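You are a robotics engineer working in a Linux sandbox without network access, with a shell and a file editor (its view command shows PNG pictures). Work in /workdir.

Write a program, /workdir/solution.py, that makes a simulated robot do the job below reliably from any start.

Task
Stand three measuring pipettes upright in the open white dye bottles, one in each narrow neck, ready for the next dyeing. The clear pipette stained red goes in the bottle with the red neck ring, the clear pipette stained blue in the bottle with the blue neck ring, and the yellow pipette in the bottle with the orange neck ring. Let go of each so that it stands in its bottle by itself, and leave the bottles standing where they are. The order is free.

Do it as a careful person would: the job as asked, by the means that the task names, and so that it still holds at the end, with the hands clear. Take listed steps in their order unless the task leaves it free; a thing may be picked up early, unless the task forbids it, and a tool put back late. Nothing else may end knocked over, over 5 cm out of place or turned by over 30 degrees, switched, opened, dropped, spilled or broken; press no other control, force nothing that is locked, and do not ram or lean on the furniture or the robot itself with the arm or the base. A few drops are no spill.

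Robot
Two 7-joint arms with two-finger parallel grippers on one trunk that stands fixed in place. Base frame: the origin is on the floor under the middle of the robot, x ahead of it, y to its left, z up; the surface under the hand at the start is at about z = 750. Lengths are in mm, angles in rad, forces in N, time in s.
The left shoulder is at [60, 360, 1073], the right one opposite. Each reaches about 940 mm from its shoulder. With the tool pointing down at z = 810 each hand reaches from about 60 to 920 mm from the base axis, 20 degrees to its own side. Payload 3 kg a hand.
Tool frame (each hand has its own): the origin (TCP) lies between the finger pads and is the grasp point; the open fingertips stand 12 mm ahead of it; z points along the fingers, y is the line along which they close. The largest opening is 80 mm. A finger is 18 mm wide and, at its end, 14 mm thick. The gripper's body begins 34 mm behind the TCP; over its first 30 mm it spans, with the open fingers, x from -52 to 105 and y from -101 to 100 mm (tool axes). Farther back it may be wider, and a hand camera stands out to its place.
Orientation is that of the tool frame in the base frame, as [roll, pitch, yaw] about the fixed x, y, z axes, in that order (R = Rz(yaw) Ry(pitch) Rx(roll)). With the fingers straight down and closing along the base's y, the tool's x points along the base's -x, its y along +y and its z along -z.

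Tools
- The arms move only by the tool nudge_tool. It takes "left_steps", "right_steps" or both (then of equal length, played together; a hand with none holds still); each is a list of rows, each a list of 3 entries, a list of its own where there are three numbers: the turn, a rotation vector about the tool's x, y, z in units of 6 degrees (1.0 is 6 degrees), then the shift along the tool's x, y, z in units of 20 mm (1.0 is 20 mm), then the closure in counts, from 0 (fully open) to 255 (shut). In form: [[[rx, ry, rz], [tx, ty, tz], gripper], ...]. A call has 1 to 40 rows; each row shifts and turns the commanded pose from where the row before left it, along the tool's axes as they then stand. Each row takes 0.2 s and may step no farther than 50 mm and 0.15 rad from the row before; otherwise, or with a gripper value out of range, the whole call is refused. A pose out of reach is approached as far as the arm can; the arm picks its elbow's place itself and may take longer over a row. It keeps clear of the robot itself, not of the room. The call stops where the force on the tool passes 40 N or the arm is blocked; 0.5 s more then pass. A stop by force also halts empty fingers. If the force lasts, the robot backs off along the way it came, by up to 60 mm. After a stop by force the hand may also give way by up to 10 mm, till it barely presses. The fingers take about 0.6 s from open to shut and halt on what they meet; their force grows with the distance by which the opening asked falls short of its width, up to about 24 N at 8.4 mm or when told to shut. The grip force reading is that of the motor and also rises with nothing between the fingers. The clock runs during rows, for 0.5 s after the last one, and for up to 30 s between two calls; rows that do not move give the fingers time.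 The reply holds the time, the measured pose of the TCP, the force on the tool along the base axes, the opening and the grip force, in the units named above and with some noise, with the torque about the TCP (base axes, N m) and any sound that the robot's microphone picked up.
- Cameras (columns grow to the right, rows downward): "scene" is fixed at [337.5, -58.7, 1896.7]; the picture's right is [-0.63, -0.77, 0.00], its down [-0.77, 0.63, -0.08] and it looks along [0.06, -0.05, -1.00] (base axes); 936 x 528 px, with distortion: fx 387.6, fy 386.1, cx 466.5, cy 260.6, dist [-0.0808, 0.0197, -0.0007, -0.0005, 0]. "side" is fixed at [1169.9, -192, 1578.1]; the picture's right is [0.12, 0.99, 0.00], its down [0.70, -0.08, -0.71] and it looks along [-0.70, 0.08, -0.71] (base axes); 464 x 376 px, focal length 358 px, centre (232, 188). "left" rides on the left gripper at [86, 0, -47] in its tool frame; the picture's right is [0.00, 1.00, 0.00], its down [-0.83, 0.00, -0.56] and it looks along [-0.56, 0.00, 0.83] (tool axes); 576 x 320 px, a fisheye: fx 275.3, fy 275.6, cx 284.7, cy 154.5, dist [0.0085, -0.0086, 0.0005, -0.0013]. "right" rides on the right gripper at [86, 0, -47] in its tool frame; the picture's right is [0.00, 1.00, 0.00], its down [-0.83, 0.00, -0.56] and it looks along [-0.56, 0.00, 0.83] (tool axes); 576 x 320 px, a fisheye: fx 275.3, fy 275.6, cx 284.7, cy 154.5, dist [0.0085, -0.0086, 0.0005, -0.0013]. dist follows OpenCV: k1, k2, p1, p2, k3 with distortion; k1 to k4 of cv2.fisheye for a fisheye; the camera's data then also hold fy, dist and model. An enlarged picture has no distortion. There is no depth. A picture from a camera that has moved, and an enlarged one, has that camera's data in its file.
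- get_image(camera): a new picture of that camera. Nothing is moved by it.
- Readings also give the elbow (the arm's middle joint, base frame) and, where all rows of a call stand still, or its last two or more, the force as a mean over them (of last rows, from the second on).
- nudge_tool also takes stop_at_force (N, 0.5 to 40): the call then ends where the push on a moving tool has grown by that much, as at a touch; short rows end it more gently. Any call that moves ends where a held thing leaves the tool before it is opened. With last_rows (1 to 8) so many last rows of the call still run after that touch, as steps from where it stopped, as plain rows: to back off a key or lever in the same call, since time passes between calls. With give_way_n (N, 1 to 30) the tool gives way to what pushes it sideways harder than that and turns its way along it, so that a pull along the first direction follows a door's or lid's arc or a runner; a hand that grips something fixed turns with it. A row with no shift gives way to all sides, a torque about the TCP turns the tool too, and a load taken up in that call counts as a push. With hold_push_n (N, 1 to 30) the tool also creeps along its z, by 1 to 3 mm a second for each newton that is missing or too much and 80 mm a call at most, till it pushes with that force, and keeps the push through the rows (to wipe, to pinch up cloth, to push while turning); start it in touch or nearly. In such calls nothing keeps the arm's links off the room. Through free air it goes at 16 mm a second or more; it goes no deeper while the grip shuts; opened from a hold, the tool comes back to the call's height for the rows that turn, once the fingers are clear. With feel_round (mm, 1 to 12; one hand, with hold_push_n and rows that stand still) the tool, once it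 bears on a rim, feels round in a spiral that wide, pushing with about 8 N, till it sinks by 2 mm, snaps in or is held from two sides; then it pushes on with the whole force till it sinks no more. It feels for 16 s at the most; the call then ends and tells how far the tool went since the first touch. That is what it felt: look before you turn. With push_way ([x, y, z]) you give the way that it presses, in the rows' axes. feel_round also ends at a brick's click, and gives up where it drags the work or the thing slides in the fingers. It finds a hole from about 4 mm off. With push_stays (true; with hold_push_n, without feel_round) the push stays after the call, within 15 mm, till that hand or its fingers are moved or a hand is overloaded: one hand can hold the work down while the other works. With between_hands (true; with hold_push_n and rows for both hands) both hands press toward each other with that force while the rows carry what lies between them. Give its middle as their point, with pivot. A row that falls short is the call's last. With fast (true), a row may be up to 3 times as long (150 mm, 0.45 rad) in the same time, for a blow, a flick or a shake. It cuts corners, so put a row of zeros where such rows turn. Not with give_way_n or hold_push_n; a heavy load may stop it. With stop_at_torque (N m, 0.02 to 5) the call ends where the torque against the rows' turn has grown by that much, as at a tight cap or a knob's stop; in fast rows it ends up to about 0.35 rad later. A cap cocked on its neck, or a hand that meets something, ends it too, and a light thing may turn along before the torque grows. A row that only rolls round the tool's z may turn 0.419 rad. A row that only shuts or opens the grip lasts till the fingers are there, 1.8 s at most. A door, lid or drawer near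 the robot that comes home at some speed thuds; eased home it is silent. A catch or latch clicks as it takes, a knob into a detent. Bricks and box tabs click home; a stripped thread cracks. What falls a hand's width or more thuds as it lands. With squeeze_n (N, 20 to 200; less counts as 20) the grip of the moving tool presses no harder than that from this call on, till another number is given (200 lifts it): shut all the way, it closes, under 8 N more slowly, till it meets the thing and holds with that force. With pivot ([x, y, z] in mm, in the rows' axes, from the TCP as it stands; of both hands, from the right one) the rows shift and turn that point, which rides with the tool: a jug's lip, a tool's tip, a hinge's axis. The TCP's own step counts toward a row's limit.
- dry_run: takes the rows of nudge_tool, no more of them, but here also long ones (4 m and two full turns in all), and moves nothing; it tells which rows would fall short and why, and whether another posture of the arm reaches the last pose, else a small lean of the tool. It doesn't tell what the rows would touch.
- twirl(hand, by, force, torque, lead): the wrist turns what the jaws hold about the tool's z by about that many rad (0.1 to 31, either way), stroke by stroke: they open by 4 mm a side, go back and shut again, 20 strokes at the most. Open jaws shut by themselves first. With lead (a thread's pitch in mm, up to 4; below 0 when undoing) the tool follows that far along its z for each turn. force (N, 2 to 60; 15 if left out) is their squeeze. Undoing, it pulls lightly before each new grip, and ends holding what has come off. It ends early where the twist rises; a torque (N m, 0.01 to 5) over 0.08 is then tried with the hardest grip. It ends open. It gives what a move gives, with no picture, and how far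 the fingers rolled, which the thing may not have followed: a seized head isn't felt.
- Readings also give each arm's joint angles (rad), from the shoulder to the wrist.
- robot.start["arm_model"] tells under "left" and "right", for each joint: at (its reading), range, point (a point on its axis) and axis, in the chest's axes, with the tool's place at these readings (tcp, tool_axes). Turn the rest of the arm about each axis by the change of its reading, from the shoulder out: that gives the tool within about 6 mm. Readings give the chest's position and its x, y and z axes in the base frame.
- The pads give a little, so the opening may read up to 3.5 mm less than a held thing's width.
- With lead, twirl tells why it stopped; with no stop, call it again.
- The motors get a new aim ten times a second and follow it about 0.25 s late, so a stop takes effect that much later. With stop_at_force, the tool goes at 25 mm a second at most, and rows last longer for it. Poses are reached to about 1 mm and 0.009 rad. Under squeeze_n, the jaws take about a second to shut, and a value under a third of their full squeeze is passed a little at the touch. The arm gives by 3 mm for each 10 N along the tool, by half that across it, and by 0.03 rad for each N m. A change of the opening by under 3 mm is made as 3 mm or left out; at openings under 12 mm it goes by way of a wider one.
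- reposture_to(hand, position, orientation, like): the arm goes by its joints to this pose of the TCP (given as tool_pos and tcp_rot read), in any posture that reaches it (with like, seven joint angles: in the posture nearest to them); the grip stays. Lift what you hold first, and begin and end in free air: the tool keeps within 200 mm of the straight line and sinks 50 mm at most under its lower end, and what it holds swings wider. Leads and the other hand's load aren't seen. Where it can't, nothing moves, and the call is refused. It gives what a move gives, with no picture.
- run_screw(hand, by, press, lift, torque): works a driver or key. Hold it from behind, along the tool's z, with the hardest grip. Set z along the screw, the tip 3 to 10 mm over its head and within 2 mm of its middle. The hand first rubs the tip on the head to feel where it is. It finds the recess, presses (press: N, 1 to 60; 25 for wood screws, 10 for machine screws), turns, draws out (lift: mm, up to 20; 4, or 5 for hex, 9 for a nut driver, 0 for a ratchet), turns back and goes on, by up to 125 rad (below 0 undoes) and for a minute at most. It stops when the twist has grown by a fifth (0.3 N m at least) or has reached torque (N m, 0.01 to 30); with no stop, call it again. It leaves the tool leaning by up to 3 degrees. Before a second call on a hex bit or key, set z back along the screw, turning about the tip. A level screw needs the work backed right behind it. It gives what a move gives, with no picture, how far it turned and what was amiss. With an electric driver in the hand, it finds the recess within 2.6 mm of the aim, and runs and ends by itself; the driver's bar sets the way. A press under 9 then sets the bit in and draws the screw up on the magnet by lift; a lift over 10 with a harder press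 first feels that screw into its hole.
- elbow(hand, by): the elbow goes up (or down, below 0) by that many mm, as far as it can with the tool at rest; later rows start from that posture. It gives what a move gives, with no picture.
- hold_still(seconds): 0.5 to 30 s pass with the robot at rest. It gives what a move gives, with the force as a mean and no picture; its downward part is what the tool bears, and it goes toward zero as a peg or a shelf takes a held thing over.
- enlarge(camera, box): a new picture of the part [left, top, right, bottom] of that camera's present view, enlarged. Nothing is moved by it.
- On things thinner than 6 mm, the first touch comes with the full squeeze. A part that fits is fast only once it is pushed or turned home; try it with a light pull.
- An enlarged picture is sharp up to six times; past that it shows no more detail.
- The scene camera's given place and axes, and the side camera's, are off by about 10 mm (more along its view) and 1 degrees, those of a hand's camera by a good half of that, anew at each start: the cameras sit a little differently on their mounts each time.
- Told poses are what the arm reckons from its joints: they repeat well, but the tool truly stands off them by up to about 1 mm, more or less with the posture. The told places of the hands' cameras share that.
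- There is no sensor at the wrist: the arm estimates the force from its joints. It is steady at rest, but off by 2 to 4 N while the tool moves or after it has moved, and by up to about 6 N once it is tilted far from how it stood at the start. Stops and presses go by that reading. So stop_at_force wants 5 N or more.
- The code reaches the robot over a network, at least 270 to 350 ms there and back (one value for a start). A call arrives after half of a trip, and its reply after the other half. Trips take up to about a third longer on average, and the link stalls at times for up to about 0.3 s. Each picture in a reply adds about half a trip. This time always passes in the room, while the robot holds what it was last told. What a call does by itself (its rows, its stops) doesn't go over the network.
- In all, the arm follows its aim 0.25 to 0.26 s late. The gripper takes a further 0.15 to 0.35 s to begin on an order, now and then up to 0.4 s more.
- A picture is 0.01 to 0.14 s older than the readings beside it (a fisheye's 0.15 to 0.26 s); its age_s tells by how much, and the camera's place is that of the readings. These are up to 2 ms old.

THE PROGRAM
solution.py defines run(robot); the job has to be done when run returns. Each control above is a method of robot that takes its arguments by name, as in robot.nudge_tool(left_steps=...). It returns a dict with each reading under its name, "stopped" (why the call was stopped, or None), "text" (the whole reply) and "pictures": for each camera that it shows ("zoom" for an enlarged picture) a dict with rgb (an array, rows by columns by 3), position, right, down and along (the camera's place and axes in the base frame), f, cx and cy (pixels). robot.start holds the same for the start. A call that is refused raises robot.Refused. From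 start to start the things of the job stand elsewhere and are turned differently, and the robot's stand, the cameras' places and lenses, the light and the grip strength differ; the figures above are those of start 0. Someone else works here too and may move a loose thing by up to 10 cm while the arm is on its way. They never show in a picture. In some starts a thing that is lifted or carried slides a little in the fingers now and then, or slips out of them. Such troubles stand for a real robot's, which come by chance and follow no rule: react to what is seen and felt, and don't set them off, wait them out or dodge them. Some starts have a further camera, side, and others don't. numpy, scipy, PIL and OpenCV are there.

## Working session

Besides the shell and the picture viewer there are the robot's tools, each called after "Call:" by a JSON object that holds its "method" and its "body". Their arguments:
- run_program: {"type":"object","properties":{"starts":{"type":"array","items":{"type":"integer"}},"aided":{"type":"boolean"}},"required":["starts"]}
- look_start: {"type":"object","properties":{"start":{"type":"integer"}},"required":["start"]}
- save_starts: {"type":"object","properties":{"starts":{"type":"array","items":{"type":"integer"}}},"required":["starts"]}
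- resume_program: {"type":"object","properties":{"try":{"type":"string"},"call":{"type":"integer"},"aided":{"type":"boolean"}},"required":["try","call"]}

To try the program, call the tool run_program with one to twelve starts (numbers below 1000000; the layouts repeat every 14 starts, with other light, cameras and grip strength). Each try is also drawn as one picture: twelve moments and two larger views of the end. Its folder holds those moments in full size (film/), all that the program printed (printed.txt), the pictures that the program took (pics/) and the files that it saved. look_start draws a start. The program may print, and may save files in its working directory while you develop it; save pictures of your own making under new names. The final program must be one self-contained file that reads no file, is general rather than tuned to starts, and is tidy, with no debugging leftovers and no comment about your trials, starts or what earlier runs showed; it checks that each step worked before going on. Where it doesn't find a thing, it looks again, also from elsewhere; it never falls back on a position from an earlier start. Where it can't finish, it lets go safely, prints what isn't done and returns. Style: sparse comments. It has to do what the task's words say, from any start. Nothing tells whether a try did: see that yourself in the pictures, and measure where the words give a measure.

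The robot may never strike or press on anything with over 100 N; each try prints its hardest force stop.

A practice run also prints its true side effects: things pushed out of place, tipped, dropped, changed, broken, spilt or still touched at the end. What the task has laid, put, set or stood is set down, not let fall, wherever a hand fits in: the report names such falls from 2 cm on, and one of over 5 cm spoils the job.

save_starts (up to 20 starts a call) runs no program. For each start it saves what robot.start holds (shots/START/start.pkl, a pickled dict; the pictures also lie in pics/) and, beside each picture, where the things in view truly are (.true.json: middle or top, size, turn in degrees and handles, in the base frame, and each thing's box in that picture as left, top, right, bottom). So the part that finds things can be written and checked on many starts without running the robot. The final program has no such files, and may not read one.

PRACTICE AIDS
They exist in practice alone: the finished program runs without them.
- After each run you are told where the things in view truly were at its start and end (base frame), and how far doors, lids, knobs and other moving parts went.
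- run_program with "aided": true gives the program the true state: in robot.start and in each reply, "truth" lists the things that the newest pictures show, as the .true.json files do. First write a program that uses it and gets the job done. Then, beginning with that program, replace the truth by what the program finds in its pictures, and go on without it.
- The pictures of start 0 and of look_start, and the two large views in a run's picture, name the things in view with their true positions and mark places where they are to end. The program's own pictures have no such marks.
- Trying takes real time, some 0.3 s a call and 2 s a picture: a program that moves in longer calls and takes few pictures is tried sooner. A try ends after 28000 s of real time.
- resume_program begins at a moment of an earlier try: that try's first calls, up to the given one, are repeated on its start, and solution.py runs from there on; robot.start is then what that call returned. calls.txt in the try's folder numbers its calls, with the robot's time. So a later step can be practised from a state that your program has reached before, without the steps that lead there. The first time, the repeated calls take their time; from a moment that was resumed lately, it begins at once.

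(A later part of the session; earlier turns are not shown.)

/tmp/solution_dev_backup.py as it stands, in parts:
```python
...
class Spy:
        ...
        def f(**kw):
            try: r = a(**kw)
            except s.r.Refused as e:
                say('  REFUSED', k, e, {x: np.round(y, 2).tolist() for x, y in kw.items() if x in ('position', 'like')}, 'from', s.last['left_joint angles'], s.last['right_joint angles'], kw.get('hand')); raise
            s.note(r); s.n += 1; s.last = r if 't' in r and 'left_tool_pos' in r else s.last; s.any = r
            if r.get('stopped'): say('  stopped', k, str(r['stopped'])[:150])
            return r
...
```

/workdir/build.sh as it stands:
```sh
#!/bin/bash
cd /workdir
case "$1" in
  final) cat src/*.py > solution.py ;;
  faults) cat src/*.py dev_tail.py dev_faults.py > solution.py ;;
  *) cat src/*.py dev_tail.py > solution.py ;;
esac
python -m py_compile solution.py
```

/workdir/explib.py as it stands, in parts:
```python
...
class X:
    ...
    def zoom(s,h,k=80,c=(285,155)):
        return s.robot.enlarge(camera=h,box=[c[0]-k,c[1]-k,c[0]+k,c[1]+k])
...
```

Call:
{"method": "run_program", "body": {"starts": [448,449,450,451,452,453,454]}}

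```text
start 448: the program ran to its end; ended at 505 s after 177 calls; force stops 0; side effects: none; picture: runs/034_start448/film.png
truly, at the start (base frame, mm): red-stained pipette middle [707.0, -149.0, 801.0], turned 154.0 degrees; dye bottle middle [390.0, -50.0, 808.0], turned 90.0 degrees; blue-stained pipette middle [822.0, -336.0, 800.0], turned 93.0 degrees; dye bottle middle [340.0, -200.0, 808.0], turned 90.0 degrees; yellow pipette middle [316.0, 148.0, 755.0], turned 173.0 degrees; dye bottle middle [370.0, 70.0, 808.0], turned 90.0 degrees; plastic bowl middle [485.0, 150.0, 777.0], turned 90.0 degrees; green pipette middle [587.0, 168.0, 755.0], turned 101.0 degrees; plastic bowl middle [475.0, 305.0, 777.0], turned 90.0 degrees; lid middle [320.0, 350.0, 861.0], turned 84.0 degrees; dye brush middle [732.0, 195.0, 756.0], turned -95.0 degrees; lid middle [360.0, 240.0, 758.0], turned 90.0 degrees; orange-dotted dough ball middle [555.0, -330.0, 774.0], turned 90.0 degrees; spray bottle trigger middle [372.0, 482.0, 975.0], turned to -0.0 degrees (shut 0.0, open 20.0); split dough ball middle [621.0, -269.0, 774.0], turned 90.0 degrees; orange-flecked dough ball middle [575.0, -418.0, 774.0], turned 90.0 degrees
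truly, at the end (base frame, mm): red-stained pipette middle [391.0, -49.0, 828.0], turned -111.0 degrees; dye bottle middle [390.0, -50.0, 808.0], turned 90.0 degrees; blue-stained pipette middle [338.0, -198.0, 831.0], turned -20.0 degrees; dye bottle middle [340.0, -200.0, 808.0], turned 90.0 degrees; yellow pipette middle [368.0, 75.0, 827.0], turned -74.0 degrees; dye bottle middle [370.0, 70.0, 808.0], turned 90.0 degrees; spray bottle trigger middle [372.0, 482.0, 975.0], turned to -0.0 degrees (shut 0.0, open 20.0); spray bottle middle [340.0, 500.0, 885.0], turned 150.0 degrees; lid middle [320.0, 350.0, 861.0], turned 84.0 degrees
truly, parts that move: spray bottle trigger turns from 0 (shut) to 20 (open) degrees: -0 at the start, -0 to -0 on the way, -0 at the end; red-stained pipette bulb slides from 0 (shut) to 6 (open) mm: -0 at the start, -0 to 6 on the way, -0 at the end; blue-stained pipette bulb slides from 0 (shut) to 6 (open) mm: -0 at the start, -0 to 6 on the way, -0 at the end; yellow pipette bulb slides from 0 (shut) to 6 (open) mm: -0 at the start, -0 to 6 on the way, -0 at the end; green pipette bulb slides from 0 (shut) to 6 (open) mm: -0 at the start, -0 to -0 on the way, -0 at the end

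start 449: the program ran to its end; ended at 930 s after 336 calls; force stops 0; side effects: none; picture: runs/034_start449/film.png
truly, at the start (base frame, mm): red-stained pipette middle [807.0, 2.0, 801.0], turned 154.0 degrees; dye bottle middle [490.0, 100.0, 808.0], turned 90.0 degrees; blue-stained pipette middle [922.0, -185.0, 800.0], turned 93.0 degrees; dye bottle middle [440.0, -50.0, 808.0], turned 90.0 degrees; yellow pipette middle [649.0, 183.0, 755.0], turned 4.0 degrees; dye bottle middle [470.0, 220.0, 808.0], turned 90.0 degrees; orange-dotted dough ball middle [655.0, -180.0, 774.0], turned 90.0 degrees; split dough ball middle [721.0, -119.0, 774.0], turned 90.0 degrees; orange-flecked dough ball middle [675.0, -268.0, 774.0], turned 90.0 degrees; plastic bowl middle [585.0, 300.0, 777.0], turned 90.0 degrees; blue-patched dough ball middle [722.0, -251.0, 775.0], turned 90.0 degrees; plastic bowl middle [610.0, -310.0, 780.0], turned 90.0 degrees; lid middle [420.0, 500.0, 861.0], turned 84.0 degrees; lid middle [400.0, 360.0, 758.0], turned 90.0 degrees; lid middle [460.0, 390.0, 758.0], turned 90.0 degrees; orange and pink dough ball middle [821.0, -80.0, 775.0], turned 90.0 degrees
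truly, at the end (base frame, mm): red-stained pipette middle [490.0, 103.0, 828.0], turned 41.0 degrees; dye bottle middle [490.0, 100.0, 808.0], turned 90.0 degrees; blue-stained pipette middle [440.0, -52.0, 832.0], turned 83.0 degrees; dye bottle middle [440.0, -50.0, 808.0], turned 90.0 degrees; yellow pipette middle [469.0, 226.0, 827.0], turned -92.0 degrees; dye bottle middle [470.0, 220.0, 808.0], turned 90.0 degrees; spray bottle trigger middle [471.0, 632.0, 975.0], turned to -0.0 degrees (shut 0.0, open 20.0); lid middle [420.0, 500.0, 861.0], turned 84.0 degrees; spray bottle middle [440.0, 650.0, 885.0], turned 150.0 degrees; unopened bag of flour middle [415.0, -690.0, 834.0], turned 82.0 degrees; dye bottle middle [420.0, 500.0, 808.0], turned 84.0 degrees
truly, parts that move: spray bottle trigger turns from 0 (shut) to 20 (open) degrees: -0 at the start, -0 to -0 on the way, -0 at the end; red-stained pipette bulb slides from 0 (shut) to 6 (open) mm: -0 at the start, -0 to -0 on the way, -0 at the end; blue-stained pipette bulb slides from 0 (shut) to 6 (open) mm: -0 at the start, -0 to 2.5 on the way, -0 at the end; yellow pipette bulb slides from 0 (shut) to 6 (open) mm: -0 at the start, -0 to 6 on the way, -0 at the end; green pipette bulb slides from 0 (shut) to 6 (open) mm: -0 at the start, -0 to -0 on the way, -0 at the end
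red pipette: the fingers met something beside the pipette
red pipette: the hands have no room at the bottle
red pipette: the pipette is not in sight

start 450: the program ran to its end; ended at 538 s after 191 calls; force stops 0; side effects: none; picture: runs/034_start450/film.png
truly, at the start (base frame, mm): red-stained pipette middle [757.0, 2.0, 801.0], turned 154.0 degrees; dye bottle middle [440.0, 100.0, 808.0], turned 90.0 degrees; blue-stained pipette middle [872.0, -185.0, 800.0], turned 93.0 degrees; dye bottle middle [390.0, -50.0, 808.0], turned 90.0 degrees; yellow pipette middle [579.0, 213.0, 755.0], turned -177.0 degrees; dye bottle middle [420.0, 220.0, 808.0], turned 90.0 degrees; split dough ball middle [671.0, -119.0, 774.0], turned 90.0 degrees; orange-dotted dough ball middle [605.0, -180.0, 774.0], turned 90.0 degrees; blue-patched dough ball middle [672.0, -251.0, 775.0], turned 90.0 degrees; spray bottle trigger middle [421.0, 632.0, 975.0], turned to -0.0 degrees (shut 0.0, open 20.0); orange-flecked dough ball middle [625.0, -268.0, 774.0], turned 90.0 degrees; orange and pink dough ball middle [771.0, -80.0, 775.0], turned 90.0 degrees; all-blue dough ball middle [824.0, -182.0, 775.0], turned 90.0 degrees; speckled dough ball middle [820.0, -236.0, 775.0], turned 90.0 degrees; blue-striped dough ball middle [776.0, -290.0, 775.0], turned 90.0 degrees; black play tray middle [823.0, -219.0, 773.0], turned 90.0 degrees
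truly, at the end (base frame, mm): red-stained pipette middle [440.0, 100.0, 828.0], turned -94.0 degrees; dye bottle middle [440.0, 100.0, 808.0], turned 90.0 degrees; blue-stained pipette middle [388.0, -49.0, 830.0], turned -2.0 degrees; dye bottle middle [390.0, -50.0, 808.0], turned 90.0 degrees; yellow pipette middle [423.0, 220.0, 828.0], turned 4.0 degrees; dye bottle middle [420.0, 220.0, 808.0], turned 90.0 degrees; spray bottle trigger middle [421.0, 632.0, 975.0], turned to -0.0 degrees (shut 0.0, open 20.0); lid middle [370.0, 500.0, 861.0], turned 84.0 degrees; spray bottle middle [390.0, 650.0, 885.0], turned 150.0 degrees; dye bottle middle [370.0, 500.0, 808.0], turned 84.0 degrees; unopened bag of flour middle [365.0, -690.0, 834.0], turned 82.0 degrees
truly, parts that move: spray bottle trigger turns from 0 (shut) to 20 (open) degrees: -0 at the start, -0 to -0 on the way, -0 at the end; yellow pipette bulb slides from 0 (shut) to 6 (open) mm: -0 at the start, -0 to -0 on the way, -0 at the end; green pipette bulb slides from 0 (shut) to 6 (open) mm: -0 at the start, -0 to -0 on the way, -0 at the end; red-stained pipette bulb slides from 0 (shut) to 6 (open) mm: -0 at the start, -0 to 6 on the way, -0 at the end; blue-stained pipette bulb slides from 0 (shut) to 6 (open) mm: -0 at the start, -0 to 6 on the way, -0 at the end

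start 451: the program ran to its end; ended at 562 s after 200 calls; force stops 0; side effects: none; picture: runs/034_start451/film.png
truly, at the start (base frame, mm): red-stained pipette middle [757.0, 1.0, 801.0], turned 154.0 degrees; dye bottle middle [440.0, 100.0, 808.0], turned 90.0 degrees; blue-stained pipette middle [872.0, -186.0, 800.0], turned 93.0 degrees; dye bottle middle [390.0, -50.0, 808.0], turned 90.0 degrees; yellow pipette middle [343.0, 158.0, 755.0], turned -62.0 degrees; dye bottle middle [420.0, 220.0, 808.0], turned 90.0 degrees; plastic bowl middle [560.0, -310.0, 780.0], turned 90.0 degrees; orange-dotted dough ball middle [605.0, -180.0, 774.0], turned 90.0 degrees; orange-flecked dough ball middle [625.0, -268.0, 774.0], turned 90.0 degrees; scrap of dried leaf middle [408.0, -218.0, 752.0], turned 90.0 degrees; plastic bowl middle [535.0, 300.0, 777.0], turned 90.0 degrees; dark dried chickpea middle [413.0, -302.0, 753.0], turned 90.0 degrees; blue-patched dough ball middle [672.0, -251.0, 775.0], turned 90.0 degrees; dark dried chickpea middle [401.0, -321.0, 754.0], turned 90.0 degrees; split dough ball middle [671.0, -119.0, 774.0], turned 90.0 degrees; dented dough ball middle [630.0, -379.0, 776.0], turned 90.0 degrees
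truly, at the end (base frame, mm): red-stained pipette middle [441.0, 100.0, 828.0], turned -30.0 degrees; dye bottle middle [440.0, 100.0, 808.0], turned 90.0 degrees; blue-stained pipette middle [389.0, -52.0, 830.0], turned 60.0 degrees; dye bottle middle [390.0, -50.0, 808.0], turned 90.0 degrees; yellow pipette middle [424.0, 219.0, 828.0], turned -41.0 degrees; dye bottle middle [420.0, 220.0, 808.0], turned 90.0 degrees; spray bottle trigger middle [422.0, 632.0, 975.0], turned to -0.0 degrees (shut 0.0, open 20.0); lid middle [370.0, 500.0, 861.0], turned 84.0 degrees; spray bottle middle [390.0, 650.0, 885.0], turned 150.0 degrees; dye bottle middle [370.0, 500.0, 808.0], turned 84.0 degrees; unopened bag of flour middle [365.0, -690.0, 834.0], turned 82.0 degrees
truly, parts that move: spray bottle trigger turns from 0 (shut) to 20 (open) degrees: -0 at the start, -0 to -0 on the way, -0 at the end; yellow pipette bulb slides from 0 (shut) to 6 (open) mm: -0 at the start, -0 to -0 on the way, -0 at the end; red-stained pipette bulb slides from 0 (shut) to 6 (open) mm: -0 at the start, -0 to 6.1 on the way, -0 at the end; blue-stained pipette bulb slides from 0 (shut) to 6 (open) mm: -0 at the start, -0 to 6 on the way, -0 at the end; green pipette bulb slides from 0 (shut) to 6 (open) mm: -0 at the start, -0 to -0 on the way, -0 at the end

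start 452: the program ran to its end; ended at 517 s after 181 calls; force stops 0; side effects: none; picture: runs/034_start452/film.png
truly, at the start (base frame, mm): red-stained pipette middle [757.0, 2.0, 801.0], turned 154.0 degrees; dye bottle middle [440.0, 100.0, 808.0], turned 90.0 degrees; blue-stained pipette middle [872.0, -185.0, 800.0], turned 93.0 degrees; dye bottle middle [390.0, -50.0, 808.0], turned 90.0 degrees; yellow pipette middle [581.0, 192.0, 755.0], turned -169.0 degrees; dye bottle middle [420.0, 220.0, 808.0], turned 90.0 degrees; plastic bowl middle [560.0, -310.0, 780.0], turned 90.0 degrees; orange-dotted dough ball middle [605.0, -180.0, 774.0], turned 90.0 degrees; orange-flecked dough ball middle [625.0, -268.0, 774.0], turned 90.0 degrees; blue-patched dough ball middle [672.0, -251.0, 775.0], turned 90.0 degrees; plastic bowl middle [535.0, 300.0, 777.0], turned 90.0 degrees; dented dough ball middle [630.0, -379.0, 776.0], turned 90.0 degrees; split dough ball middle [671.0, -119.0, 774.0], turned 90.0 degrees; scrap of dried leaf middle [408.0, -218.0, 752.0], turned 90.0 degrees; dark dried chickpea middle [413.0, -302.0, 753.0], turned 90.0 degrees; lid middle [370.0, 500.0, 861.0], turned 84.0 degrees
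truly, at the end (base frame, mm): red-stained pipette middle [441.0, 104.0, 828.0], turned 135.0 degrees; dye bottle middle [440.0, 100.0, 808.0], turned 90.0 degrees; blue-stained pipette middle [391.0, -46.0, 830.0], turned -71.0 degrees; dye bottle middle [390.0, -50.0, 808.0], turned 90.0 degrees; yellow pipette middle [422.0, 225.0, 827.0], turned -107.0 degrees; dye bottle middle [420.0, 220.0, 808.0], turned 90.0 degrees; spray bottle trigger middle [421.0, 632.0, 975.0], turned to -0.0 degrees (shut 0.0, open 20.0); lid middle [370.0, 500.0, 861.0], turned 84.0 degrees; spray bottle middle [390.0, 650.0, 885.0], turned 150.0 degrees; dye bottle middle [370.0, 500.0, 808.0], turned 84.0 degrees; unopened bag of flour middle [365.0, -690.0, 834.0], turned 82.0 degrees
truly, parts that move: spray bottle trigger turns from 0 (shut) to 20 (open) degrees: -0 at the start, -0 to -0 on the way, -0 at the end; red-stained pipette bulb slides from 0 (shut) to 6 (open) mm: -0 at the start, -0 to 6 on the way, -0 at the end; blue-stained pipette bulb slides from 0 (shut) to 6 (open) mm: -0 at the start, -0 to 4.8 on the way, -0 at the end; yellow pipette bulb slides from 0 (shut) to 6 (open) mm: -0 at the start, -0 to 6 on the way, -0 at the end; green pipette bulb slides from 0 (shut) to 6 (open) mm: -0 at the start, -0 to -0 on the way, -0 at the end

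start 453: the program ran to its end; ended at 530 s after 188 calls; force stops 0; side effects: none; picture: runs/034_start453/film.png
truly, at the start (base frame, mm): red-stained pipette middle [707.0, -49.0, 801.0], turned 154.0 degrees; dye bottle middle [390.0, 50.0, 808.0], turned 90.0 degrees; blue-stained pipette middle [822.0, -236.0, 800.0], turned 93.0 degrees; dye bottle middle [340.0, -100.0, 808.0], turned 90.0 degrees; yellow pipette middle [315.0, 48.0, 755.0], turned -92.0 degrees; dye bottle middle [370.0, 170.0, 808.0], turned 90.0 degrees; orange-dotted dough ball middle [555.0, -230.0, 774.0], turned 90.0 degrees; orange-flecked dough ball middle [575.0, -318.0, 774.0], turned 90.0 degrees; blue-patched dough ball middle [622.0, -301.0, 775.0], turned 90.0 degrees; split dough ball middle [621.0, -169.0, 774.0], turned 90.0 degrees; plastic bowl middle [510.0, -360.0, 780.0], turned 90.0 degrees; plastic bowl middle [485.0, 250.0, 777.0], turned 90.0 degrees; dented dough ball middle [580.0, -429.0, 776.0], turned 90.0 degrees; orange and pink dough ball middle [721.0, -131.0, 775.0], turned 90.0 degrees; green pipette middle [587.0, 268.0, 755.0], turned 101.0 degrees; blue-striped dough ball middle [726.0, -341.0, 775.0], turned 90.0 degrees
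truly, at the end (base frame, mm): red-stained pipette middle [392.0, 51.0, 828.0], turned -37.0 degrees; dye bottle middle [390.0, 50.0, 808.0], turned 90.0 degrees; blue-stained pipette middle [338.0, -100.0, 830.0], turned 20.0 degrees; dye bottle middle [340.0, -100.0, 808.0], turned 90.0 degrees; yellow pipette middle [373.0, 175.0, 827.0], turned -118.0 degrees; dye bottle middle [370.0, 170.0, 808.0], turned 90.0 degrees; spray bottle trigger middle [372.0, 582.0, 975.0], turned to -0.0 degrees (shut 0.0, open 20.0); lid middle [320.0, 450.0, 861.0], turned 84.0 degrees; spray bottle middle [340.0, 600.0, 885.0], turned 150.0 degrees
truly, parts that move: spray bottle trigger turns from 0 (shut) to 20 (open) degrees: -0 at the start, -0 to -0 on the way, -0 at the end; green pipette bulb slides from 0 (shut) to 6 (open) mm: -0 at the start, -0 to -0 on the way, -0 at the end; yellow pipette bulb slides from 0 (shut) to 6 (open) mm: -0 at the start, -0 to 6 on the way, -0 at the end; red-stained pipette bulb slides from 0 (shut) to 6 (open) mm: -0 at the start, -0 to 6 on the way, -0 at the end; blue-stained pipette bulb slides from 0 (shut) to 6 (open) mm: -0 at the start, -0 to 6 on the way, -0 at the end

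start 454: the program ran to its end; ended at 503 s after 176 calls; force stops 0; side effects: none; picture: runs/034_start454/film.png
truly, at the start (base frame, mm): red-stained pipette middle [757.0, 51.0, 801.0], turned 154.0 degrees; dye bottle middle [440.0, 150.0, 808.0], turned 90.0 degrees; blue-stained pipette middle [872.0, -136.0, 800.0], turned 93.0 degrees; dye bottle middle [390.0, 0.0, 808.0], turned 90.0 degrees; yellow pipette middle [365.0, 161.0, 755.0], turned 111.0 degrees; dye bottle middle [420.0, 270.0, 808.0], turned 90.0 degrees; lid middle [370.0, 550.0, 861.0], turned 84.0 degrees; plastic bowl middle [535.0, 350.0, 777.0], turned 90.0 degrees; plastic bowl middle [560.0, -260.0, 780.0], turned 90.0 degrees; spray bottle trigger middle [422.0, 682.0, 975.0], turned to -0.0 degrees (shut 0.0, open 20.0); orange-dotted dough ball middle [605.0, -130.0, 774.0], turned 90.0 degrees; scrap of dried leaf middle [408.0, -168.0, 752.0], turned 90.0 degrees; orange-flecked dough ball middle [625.0, -218.0, 774.0], turned 90.0 degrees; dark dried chickpea middle [401.0, -271.0, 754.0], turned 90.0 degrees; plastic bowl middle [525.0, 505.0, 777.0], turned 90.0 degrees; blue-patched dough ball middle [672.0, -201.0, 775.0], turned 90.0 degrees
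truly, at the end (base frame, mm): red-stained pipette middle [442.0, 150.0, 828.0], turned -43.0 degrees; dye bottle middle [440.0, 150.0, 808.0], turned 90.0 degrees; blue-stained pipette middle [393.0, -1.0, 830.0], turned 128.0 degrees; dye bottle middle [390.0, 0.0, 808.0], turned 90.0 degrees; yellow pipette middle [424.0, 274.0, 827.0], turned -141.0 degrees; dye bottle middle [420.0, 270.0, 808.0], turned 90.0 degrees; spray bottle trigger middle [422.0, 682.0, 975.0], turned to -0.0 degrees (shut 0.0, open 20.0); lid middle [370.0, 550.0, 861.0], turned 84.0 degrees; spray bottle middle [390.0, 700.0, 885.0], turned 150.0 degrees; unopened bag of flour middle [365.0, -640.0, 834.0], turned 82.0 degrees; dye bottle middle [370.0, 550.0, 808.0], turned 84.0 degrees
truly, parts that move: spray bottle trigger turns from 0 (shut) to 20 (open) degrees: -0 at the start, -0 to -0 on the way, -0 at the end; yellow pipette bulb slides from 0 (shut) to 6 (open) mm: -0 at the start, -0 to 6 on the way, -0 at the end; red-stained pipette bulb slides from 0 (shut) to 6 (open) mm: -0 at the start, -0 to 6 on the way, -0 at the end; blue-stained pipette bulb slides from 0 (shut) to 6 (open) mm: -0 at the start, -0 to 6 on the way, -0 at the end; green pipette bulb slides from 0 (shut) to 6 (open) mm: -0 at the start, -0 to -0 on the way, -0 at the end; kitchen scale tare button slides from 0 (shut) to 2 (open) mm: -0 at the start, -0 to -0 on the way, -0 at the end
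```

View /workdir/runs/034_start449/film.png

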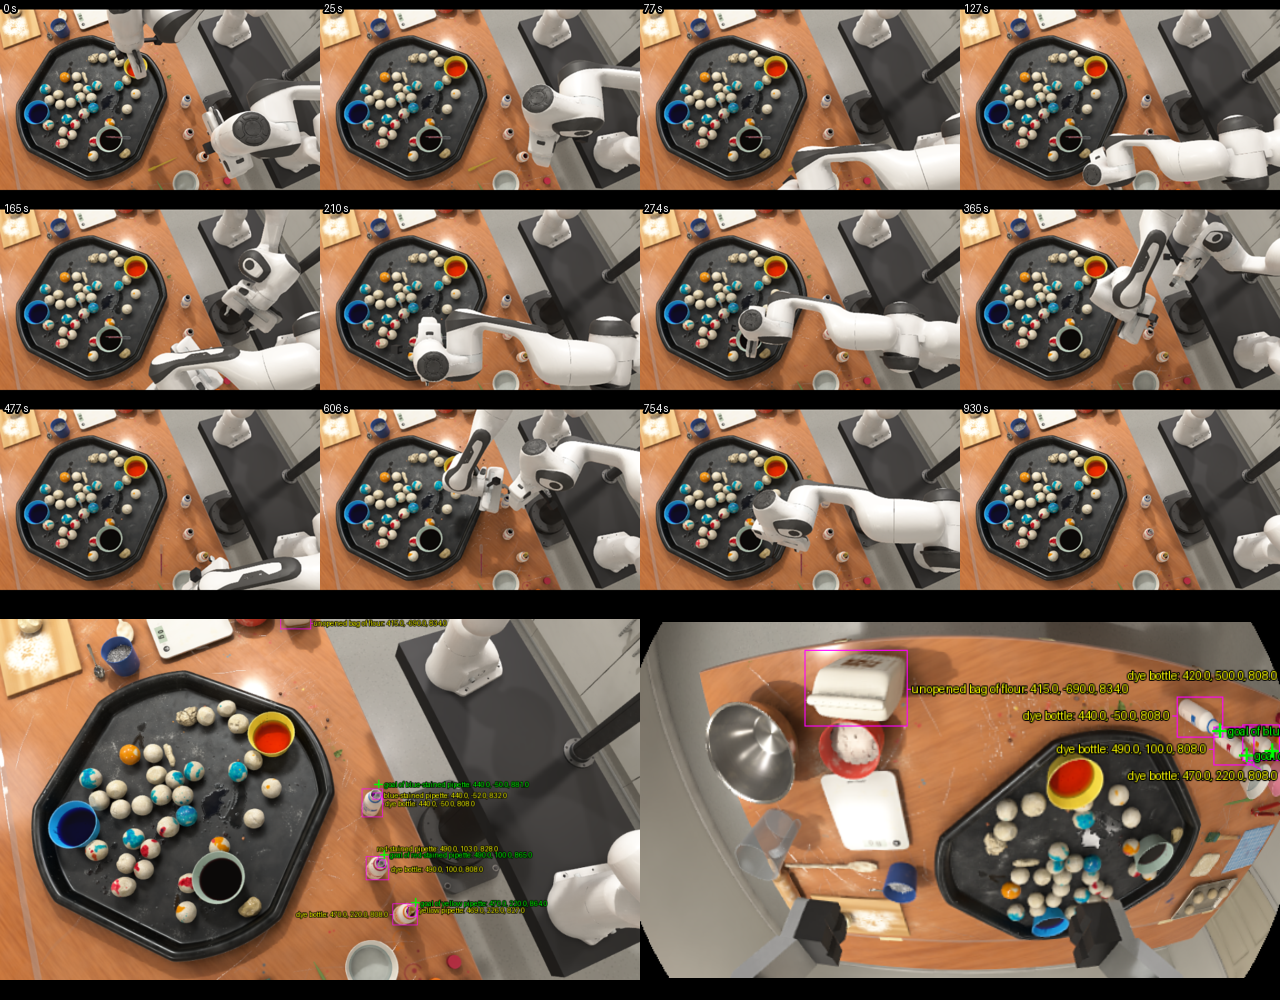

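```bash
cd /workdir && awk '{printf "%s:%s:%s ", $1,$2,substr($4,1,3)} NR%12==0{print ""}' runs/034_start449/calls.txt; echo; ls runs/034_start449/pics | grep png | tr '\n' ' '; cat mont.py
```

```text
1:2.8:rep 2:4.5:rep 3:4.8:enl 4:7.1:rep 5:7.4:enl 6:10.3:rep 7:10.6:enl 8:12.8:rep 9:13.1:enl 10:18.1:rep 11:18.4:enl 12:21.8:rep 
13:24.8:rep 14:25.1:enl 15:26.6:rep 16:26.9:enl 17:29.2:rep 18:29.5:enl 19:31.8:rep 20:32.0:enl 21:37.1:rep 22:37.4:enl 23:69.0:rep 24:69.2:enl 
25:73.1:rep 26:73.4:enl 27:77.2:rep 28:77.5:enl 29:80.2:rep 30:80.5:enl 31:84.0:rep 32:84.3:enl 33:88.3:rep 34:88.6:enl 35:111.8:rep 36:114.5:nud 
37:117.1:rep 38:119.9:rep 39:123.5:nud 40:123.8:enl 41:126.8:nud 42:130.4:nud 43:131.4:nud 44:133.9:nud 45:136.0:nud 46:140.1:rep 47:142.7:rep 48:143.7:nud 
49:146.6:rep 50:148.5:rep 51:148.8:enl 52:151.6:rep 53:154.2:rep 54:154.5:enl 55:156.5:nud 56:159.3:rep 57:159.6:enl 58:164.8:rep 59:165.1:enl 60:167.0:nud 
61:172.0:rep 62:172.3:enl 63:177.5:rep 64:177.8:enl 65:179.9:nud 66:180.2:enl 67:183.0:nud 68:183.3:enl 69:187.1:nud 70:188.7:nud 71:190.5:nud 72:192.9:rep 
73:195.0:rep 74:196.8:nud 75:198.8:rep 76:200.6:rep 77:200.9:enl 78:207.7:rep 79:208.0:enl 80:210.3:rep 81:210.6:enl 82:214.1:rep 83:214.4:enl 84:219.9:rep 
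85:220.3:enl 86:222.5:rep 87:222.8:enl 88:246.1:rep 89:248.7:rep 90:253.6:nud 91:256.4:rep 92:259.3:rep 93:262.1:nud 94:262.4:enl 95:265.4:nud 96:269.1:nud 
97:270.5:nud 98:272.2:nud 99:274.2:nud 100:276.2:rep 101:276.5:enl 102:278.7:rep 103:279.0:enl 104:283.4:rep 105:283.6:enl 106:286.0:rep 107:286.3:enl 108:291.9:rep 
109:292.2:enl 110:299.3:rep 111:299.6:enl 112:326.7:rep 113:329.3:rep 114:333.8:nud 115:336.9:rep 116:339.1:rep 117:342.1:nud 118:342.4:enl 119:346.2:nud 120:349.4:nud 
121:351.7:nud 122:353.7:nud 123:356.9:rep 124:358.9:rep 125:359.9:nud 126:363.0:rep 127:365.2:rep 128:365.5:enl 129:370.5:rep 130:370.8:enl 131:375.9:rep 132:377.6:rep 
133:378.7:nud 134:382.7:rep 135:383.0:enl 136:386.3:rep 137:386.6:enl 138:391.4:rep 139:416.1:rep 140:417.8:rep 141:424.2:nud 142:425.8:nud 143:428.2:nud 144:430.4:rep 
145:432.5:rep 146:434.7:rep 147:436.7:rep 148:437.0:enl 149:440.0:rep 150:440.3:enl 151:444.2:rep 152:444.5:enl 153:450.5:rep 154:450.8:enl 155:453.7:rep 156:454.0:enl 
157:458.4:rep 158:458.7:enl 159:476.9:rep 160:477.2:enl 161:479.6:rep 162:479.9:enl 163:484.4:rep 164:484.7:enl 165:488.6:rep 166:488.9:enl 167:493.5:rep 168:495.5:nud 
169:498.6:rep 170:501.4:rep 171:501.7:enl 172:503.9:rep 173:504.4:enl 174:507.7:rep 175:508.0:enl 176:512.6:rep 177:512.9:enl 178:514.9:rep 179:515.2:enl 180:517.9:rep 
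181:518.2:enl 182:544.6:rep 183:547.0:rep 184:555.1:nud 185:557.7:rep 186:560.9:rep 187:564.4:nud 188:564.7:enl 189:567.7:nud 190:570.9:nud 191:573.5:nud 192:575.6:nud 
193:578.7:rep 194:580.3:rep 195:581.8:rep 196:582.8:nud 197:585.5:rep 198:585.8:enl 199:589.0:rep 200:591.6:rep 201:591.9:enl 202:594.3:nud 203:599.0:rep 204:601.0:rep 
205:601.3:enl 206:602.9:rep 207:606.0:rep 208:609.2:rep 209:609.4:enl 210:612.2:nud 211:612.4:enl 212:615.1:nud 213:615.4:enl 214:617.9:nud 215:620.8:rep 216:623.9:nud 
217:626.3:nud 218:628.1:nud 219:631.0:nud 220:633.8:nud 221:636.4:rep 222:638.6:rep 223:642.5:nud 224:644.1:nud 225:645.9:nud 226:647.9:nud 227:650.0:rep 228:652.2:rep 
229:652.5:enl 230:655.5:rep 231:655.8:enl 232:658.2:rep 233:658.5:enl 234:661.9:rep 235:662.2:enl 236:666.2:rep 237:668.2:rep 238:668.5:enl 239:671.1:rep 240:671.5:enl 
241:674.8:rep 242:676.7:nud 243:679.3:rep 244:681.6:rep 245:681.9:enl 246:685.2:rep 247:685.5:enl 248:691.0:rep 249:691.2:enl 250:694.0:rep 251:694.3:enl 252:697.5:rep 
253:697.8:enl 254:700.2:rep 255:700.5:enl 256:705.8:rep 257:706.1:enl 258:709.5:rep 259:711.7:rep 260:712.0:enl 261:714.2:rep 262:714.5:enl 263:717.2:rep 264:717.5:enl 
265:719.9:rep 266:720.2:enl 267:723.0:rep 268:723.3:enl 269:754.1:rep 270:754.5:enl 271:758.0:rep 272:758.3:enl 273:760.7:rep 274:761.0:enl 275:765.1:rep 276:765.4:enl 
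277:767.7:rep 278:768.0:enl 279:772.4:rep 280:772.7:enl 281:798.5:rep 282:810.9:nud 283:814.6:rep 284:817.4:rep 285:821.1:nud 286:821.4:enl 287:824.4:nud 288:828.4:nud 
289:829.4:nud 290:832.2:nud 291:835.2:nud 292:839.0:rep 293:840.6:rep 294:842.2:nud 295:846.1:rep 296:846.4:enl 297:850.4:rep 298:850.7:enl 299:853.4:nud 300:855.8:rep 
301:856.1:enl 302:858.8:rep 303:859.1:enl 304:862.0:nud 305:862.3:enl 306:865.2:nud 307:865.4:enl 308:867.9:nud 309:870.2:rep 310:874.1:nud 311:876.7:nud 312:878.3:nud 
313:881.1:nud 314:883.9:nud 315:887.2:rep 316:890.8:nud 317:892.4:nud 318:894.2:nud 319:895.9:nud 320:899.0:rep 321:899.2:enl 322:902.4:rep 323:902.7:enl 324:905.0:rep 
325:905.3:enl 326:908.8:rep 327:909.0:enl 328:912.1:rep 329:914.4:rep 330:916.2:nud 331:917.7:rep 332:920.7:rep 333:921.1:enl 334:924.5:rep 335:924.8:enl 336:929.8:rep 

000_left.png 000_right.png 000_scene.png 000_side.png 003_zoom.png 006_zoom.png 008_zoom.png 011_zoom.png 014_zoom.png 018_zoom.png 020_zoom.png 022_zoom.png 025_zoom.png 028_zoom.png 031_zoom.png 033_zoom.png 036_zoom.png 038_zoom.png 041_zoom.png 043_zoom.png 051_zoom.png 065_zoom.png 069_zoom.png 072_zoom.png 075_zoom.png 078_zoom.png 081_zoom.png 083_zoom.png 085_zoom.png 096_zoom.png 098_zoom.png 101_zoom.png 103_zoom.png 105_zoom.png 108_zoom.png 117_zoom.png 125_zoom.png 127_zoom.png 129_zoom.png 131_zoom.png 134_zoom.png 136_zoom.png 144_zoom.png 156_zoom.png 158_zoom.png 163_zoom.png 166_zoom.png 178_zoom.png 181_zoom.png 183_zoom.png 185_zoom.png 187_zoom.png 189_zoom.png 192_zoom.png 194_zoom.png 196_zoom.png 198_zoom.png 203_zoom.png 206_zoom.png 208_zoom.png 210_zoom.png 212_zoom.png 214_zoom.png 222_zoom.png 233_zoom.png 236_zoom.png 240_zoom.png 245_zoom.png 247_zoom.png 249_zoom.png 266_zoom.png 268_zoom.png 270_zoom.png 272_zoom.png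 275_zoom.png 277_zoom.png 283_zoom.png 285_zoom.png 287_zoom.png 289_zoom.png 291_zoom.png 293_zoom.png 295_zoom.png 299_zoom.png 301_zoom.png 303_zoom.png 305_zoom.png 307_zoom.png 310_zoom.png 312_zoom.png 314_zoom.png 316_zoom.png 318_zoom.png 320_zoom.png 327_zoom.png 338_zoom.png 340_zoom.png 343_zoom.png 345_zoom.png 347_zoom.png 349_zoom.png 364_zoom.png 366_zoom.png 368_zoom.png 370_zoom.png 376_zoom.png 378_zoom.png import cv2,sys,numpy as np
def mont(files,cols,out,scale=1.0,labels=None):
    ims=[cv2.imread(f) if isinstance(f,str) else f for f in files]
    if scale!=1: ims=[cv2.resize(i,None,fx=scale,fy=scale,interpolation=cv2.INTER_AREA if scale<1 else cv2.INTER_CUBIC) for i in ims]
    h=max(i.shape[0] for i in ims); w=max(i.shape[1] for i in ims)
    rows=(len(ims)+cols-1)//cols
    M=np.zeros((rows*h,cols*w,3),np.uint8)
    for k,i in enumerate(ims):
        r,c=divmod(k,cols); M[r*h:r*h+i.shape[0],c*w:c*w+i.shape[1]]=i
        l=labels[k] if labels else (files[k] if isinstance(files[k],str) else '')
        cv2.putText(M,str(l)[-28:],(c*w+3,r*h+14),0,0.45,(0,255,255),1)
    cv2.imwrite(out,M)
if __name__=='__main__':
    mont(sys.argv[4:],int(sys.argv[1]),sys.argv[2],float(sys.argv[3]))
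```

```bash
cd /workdir && cp solution.py final_v3.py && rm -rf src_v6 && cp -r src src_v6 && ./build.sh
```

```text
(no output)
```

Call:
{"method": "run_program", "body": {"starts": [449]}}

```text
start 449: the program ran to its end; ended at 504 s after 193 calls; force stops 0; side effects: none; picture: runs/035_start449/film.png
truly, at the start (base frame, mm): red-stained pipette middle [807.0, 2.0, 801.0], turned 154.0 degrees; dye bottle middle [490.0, 100.0, 808.0], turned 90.0 degrees; blue-stained pipette middle [922.0, -185.0, 800.0], turned 93.0 degrees; dye bottle middle [440.0, -50.0, 808.0], turned 90.0 degrees; yellow pipette middle [649.0, 183.0, 755.0], turned 4.0 degrees; dye bottle middle [470.0, 220.0, 808.0], turned 90.0 degrees; orange-dotted dough ball middle [655.0, -180.0, 774.0], turned 90.0 degrees; split dough ball middle [721.0, -119.0, 774.0], turned 90.0 degrees; orange-flecked dough ball middle [675.0, -268.0, 774.0], turned 90.0 degrees; plastic bowl middle [585.0, 300.0, 777.0], turned 90.0 degrees; blue-patched dough ball middle [722.0, -251.0, 775.0], turned 90.0 degrees; plastic bowl middle [610.0, -310.0, 780.0], turned 90.0 degrees; lid middle [420.0, 500.0, 861.0], turned 84.0 degrees; lid middle [400.0, 360.0, 758.0], turned 90.0 degrees; lid middle [460.0, 390.0, 758.0], turned 90.0 degrees; orange and pink dough ball middle [821.0, -80.0, 775.0], turned 90.0 degrees
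truly, at the end (base frame, mm): red-stained pipette middle [492.0, 101.0, 828.0], turned -66.0 degrees; dye bottle middle [490.0, 100.0, 808.0], turned 90.0 degrees; blue-stained pipette middle [439.0, -48.0, 832.0], turned 8.0 degrees; dye bottle middle [440.0, -50.0, 808.0], turned 90.0 degrees; yellow pipette middle [469.0, 226.0, 827.0], turned -78.0 degrees; dye bottle middle [470.0, 220.0, 808.0], turned 90.0 degrees; spray bottle trigger middle [471.0, 632.0, 975.0], turned to -0.0 degrees (shut 0.0, open 20.0); lid middle [420.0, 500.0, 861.0], turned 84.0 degrees; spray bottle middle [440.0, 650.0, 885.0], turned 150.0 degrees; unopened bag of flour middle [415.0, -690.0, 834.0], turned 82.0 degrees; dye bottle middle [420.0, 500.0, 808.0], turned 84.0 degrees
truly, parts that move: spray bottle trigger turns from 0 (shut) to 20 (open) degrees: -0 at the start, -0 to -0 on the way, -0 at the end; red-stained pipette bulb slides from 0 (shut) to 6 (open) mm: -0 at the start, -0 to 6 on the way, -0 at the end; blue-stained pipette bulb slides from 0 (shut) to 6 (open) mm: -0 at the start, -0 to 2.2 on the way, -0 at the end; yellow pipette bulb slides from 0 (shut) to 6 (open) mm: -0 at the start, -0 to 6 on the way, -0 at the end; green pipette bulb slides from 0 (shut) to 6 (open) mm: -0 at the start, -0 to -0 on the way, -0 at the end; kitchen scale tare button slides from 0 (shut) to 2 (open) mm: -0 at the start, -0 to -0 on the way, -0 at the end
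```

```bash
cd /workdir && cat t_pics.py; python - <<'E'
import glob
calls=[l.split() for l in open('runs/034_start449/calls.txt')]
enl=[int(c[0]) for c in calls if c[-1]=='enlarge']
fs=sorted(glob.glob('runs/034_start449/pics/*zoom.png'))
print(len(enl),len(fs))
print([(e,f[-12:-9]) for e,f in zip(enl,fs)])
E
cat runs/034_start449/pics/166_zoom.json
```

```text
from lg import *
import json
def pic_views(run,callnos,like):
    fs=sorted(glob.glob(run+'/pics/*_zoom.json')); calls=[int(l.split()[0]) for l in open(run+'/calls.txt') if 'enlarge' in l]
    out=[]
    for n in callnos:
        f=fs[calls.index(n)]; j=json.load(open(f)); j['rgb']=cv2.imread(f[:-4]+'png')[...,::-1].copy()
        out.append(View(j,like.camera,(np.array([0,0,3000.]),np.eye(3)),80))
    return out
if __name__=='__main__':
    run='runs/012_start16'; d,S=getlog(run+'/log_022_rods.pkl'); ims=[]
    for calls,cam,rim in (((138,140),S[0],(440,100,866.)),((144,146),S[-1],(390,-50,866.))):
        V=pic_views(run,calls,cam); rim=np.array(rim)
        r,s=fit_bottle(V,rim,3.0); print(r,s,ring_colours(V,r),find_bottles(V),fit_standing(V,r).score)
        ims+=[v.rgb for v in V]
    sheet(ims,2,'v/a.png',1)
103 103
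[(3, '003'), (5, '006'), (7, '008'), (9, '011'), (11, '014'), (14, '018'), (16, '020'), (18, '022'), (20, '025'), (22, '028'), (24, '031'), (26, '033'), (28, '036'), (30, '038'), (32, '041'), (34, '043'), (40, '051'), (51, '065'), (54, '069'), (57, '072'), (59, '075'), (62, '078'), (64, '081'), (66, '083'), (68, '085'), (77, '096'), (79, '098'), (81, '101'), (83, '103'), (85, '105'), (87, '108'), (94, '117'), (101, '125'), (103, '127'), (105, '129'), (107, '131'), (109, '134'), (111, '136'), (118, '144'), (128, '156'), (130, '158'), (135, '163'), (137, '166'), (148, '178'), (150, '181'), (152, '183'), (154, '185'), (156, '187'), (158, '189'), (160, '192'), (162, '194'), (164, '196'), (166, '198'), (171, '203'), (173, '206'), (175, '208'), (177, '210'), (179, '212'), (181, '214'), (188, '222'), (198, '233'), (201, '236'), (205, '240'), (209, '245'), (211, '247'), (213, '249'), (229, '266'), (231, '268'), (233, '270'), (235, '272'), (238, '275'), (240, '277'), (245, '283'), (247, '285'), (249, '287'), (251, '289'), (253, '291'), (255, '293'), (257, '295'), (260, '299'), (262, '301'), (264, '303'), (266, '305'), (268, '307'), (270, '310'), (272, '312'), (274, '314'), (276, '316'), (278, '318'), (280, '320'), (286, '327'), (296, '338'), (298, '340'), (301, '343'), (303, '345'), (305, '347'), (307, '349'), (321, '364'), (323, '366'), (325, '368'), (327, '370'), (333, '376'), (335, '378')]
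{"position": [490.0, 345.5, 1053.9], "right": [0.426, 0.378, -0.822], "down": [0.8997, -0.0812, 0.429], "along": [0.0955, -0.9222, -0.3746], "f": 469.3, "cx": 328.2, "cy": 336.2, "age_s": 0.233}
```

```bash
cd /workdir && P=runs/034_start449/pics; python mont.py 5 v/a.png 0.42 $P/117_zoom.png $P/144_zoom.png $P/156_zoom.png $P/158_zoom.png $P/163_zoom.png $P/166_zoom.png $P/178_zoom.png $P/181_zoom.png $P/183_zoom.png $P/185_zoom.png $P/187_zoom.png $P/189_zoom.png $P/310_zoom.png $P/312_zoom.png $P/327_zoom.png; cat lg.py
```

```text
from dv import *
import types
def views_of(d):
    out=[]
    for v in d['views']:
        cam=Camera.__new__(Camera); cam.error=v['error']; cam.gains=v['gains']
        A=v['told_axes']
        shot=dict(rgb=cv2.imdecode(v['jpg'],1)[...,::-1].copy(),f=v['f'],cx=v['centre'][0],cy=v['centre'][1],position=v['told'],right=A[:,0],down=A[:,1],along=A[:,2])
        w=View(shot,cam,v['tool'],v['opening']); w.truth=v['truth']; out.append(w)
    return out
def getlog(f):
    d=pickle.load(open(f,'rb')); return d,views_of(d)
def truth_near(views,point):
    T=[t for v in views for t in (v.truth or []) if t['name'].endswith('pipette')]
    if not T: return None
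    return min(T,key=lambda t:np.linalg.norm(t['centre']-point))
def draw(v,rods,outline=OUTLINE,cols=((0,255,0),(255,0,255),(0,255,255))):
    im=np.clip(v.rgb,0,255).astype(np.uint8).copy()
    for r,c in zip(rods,cols):
        for p in v.project(silhouette(v.position,r.middle[None],r.axis[None],outline[::2])[0][0]):
            if np.abs(p).max()<3000: cv2.circle(im,tuple(np.rint(p*16).astype(int)),12,c,-1,cv2.LINE_AA,4)
    return im
if __name__=='__main__':
    ims=[]
    for f in sys.argv[1:]:
        d,V=getlog(f)
        if d['kind']=='load':
            r=Rod(*d['load']).from_tool(d['p'],d['R']); pr=Rod(*d['prior']).from_tool(d['p'],d['R']); rods=[r]
        elif d['kind']=='rods': rods=[Rod(*x) for x in d['rods'][:3]]; r=rods[0]
        else: r=Rod(*d['rod']); rods=[r]
        t=truth_near(V,r.middle)
        print(f,'fit',r.middle,r.axis,'%.2f'%r.score,'truth',t and (t['centre'],t['yaw'],t['tilt']))
        ims+=[draw(v,rods) for v in V]
    sheet(ims,3 if len(ims)%4 else 4,'v/a.png',min(1,(12/len(ims))**.5*.7))
```

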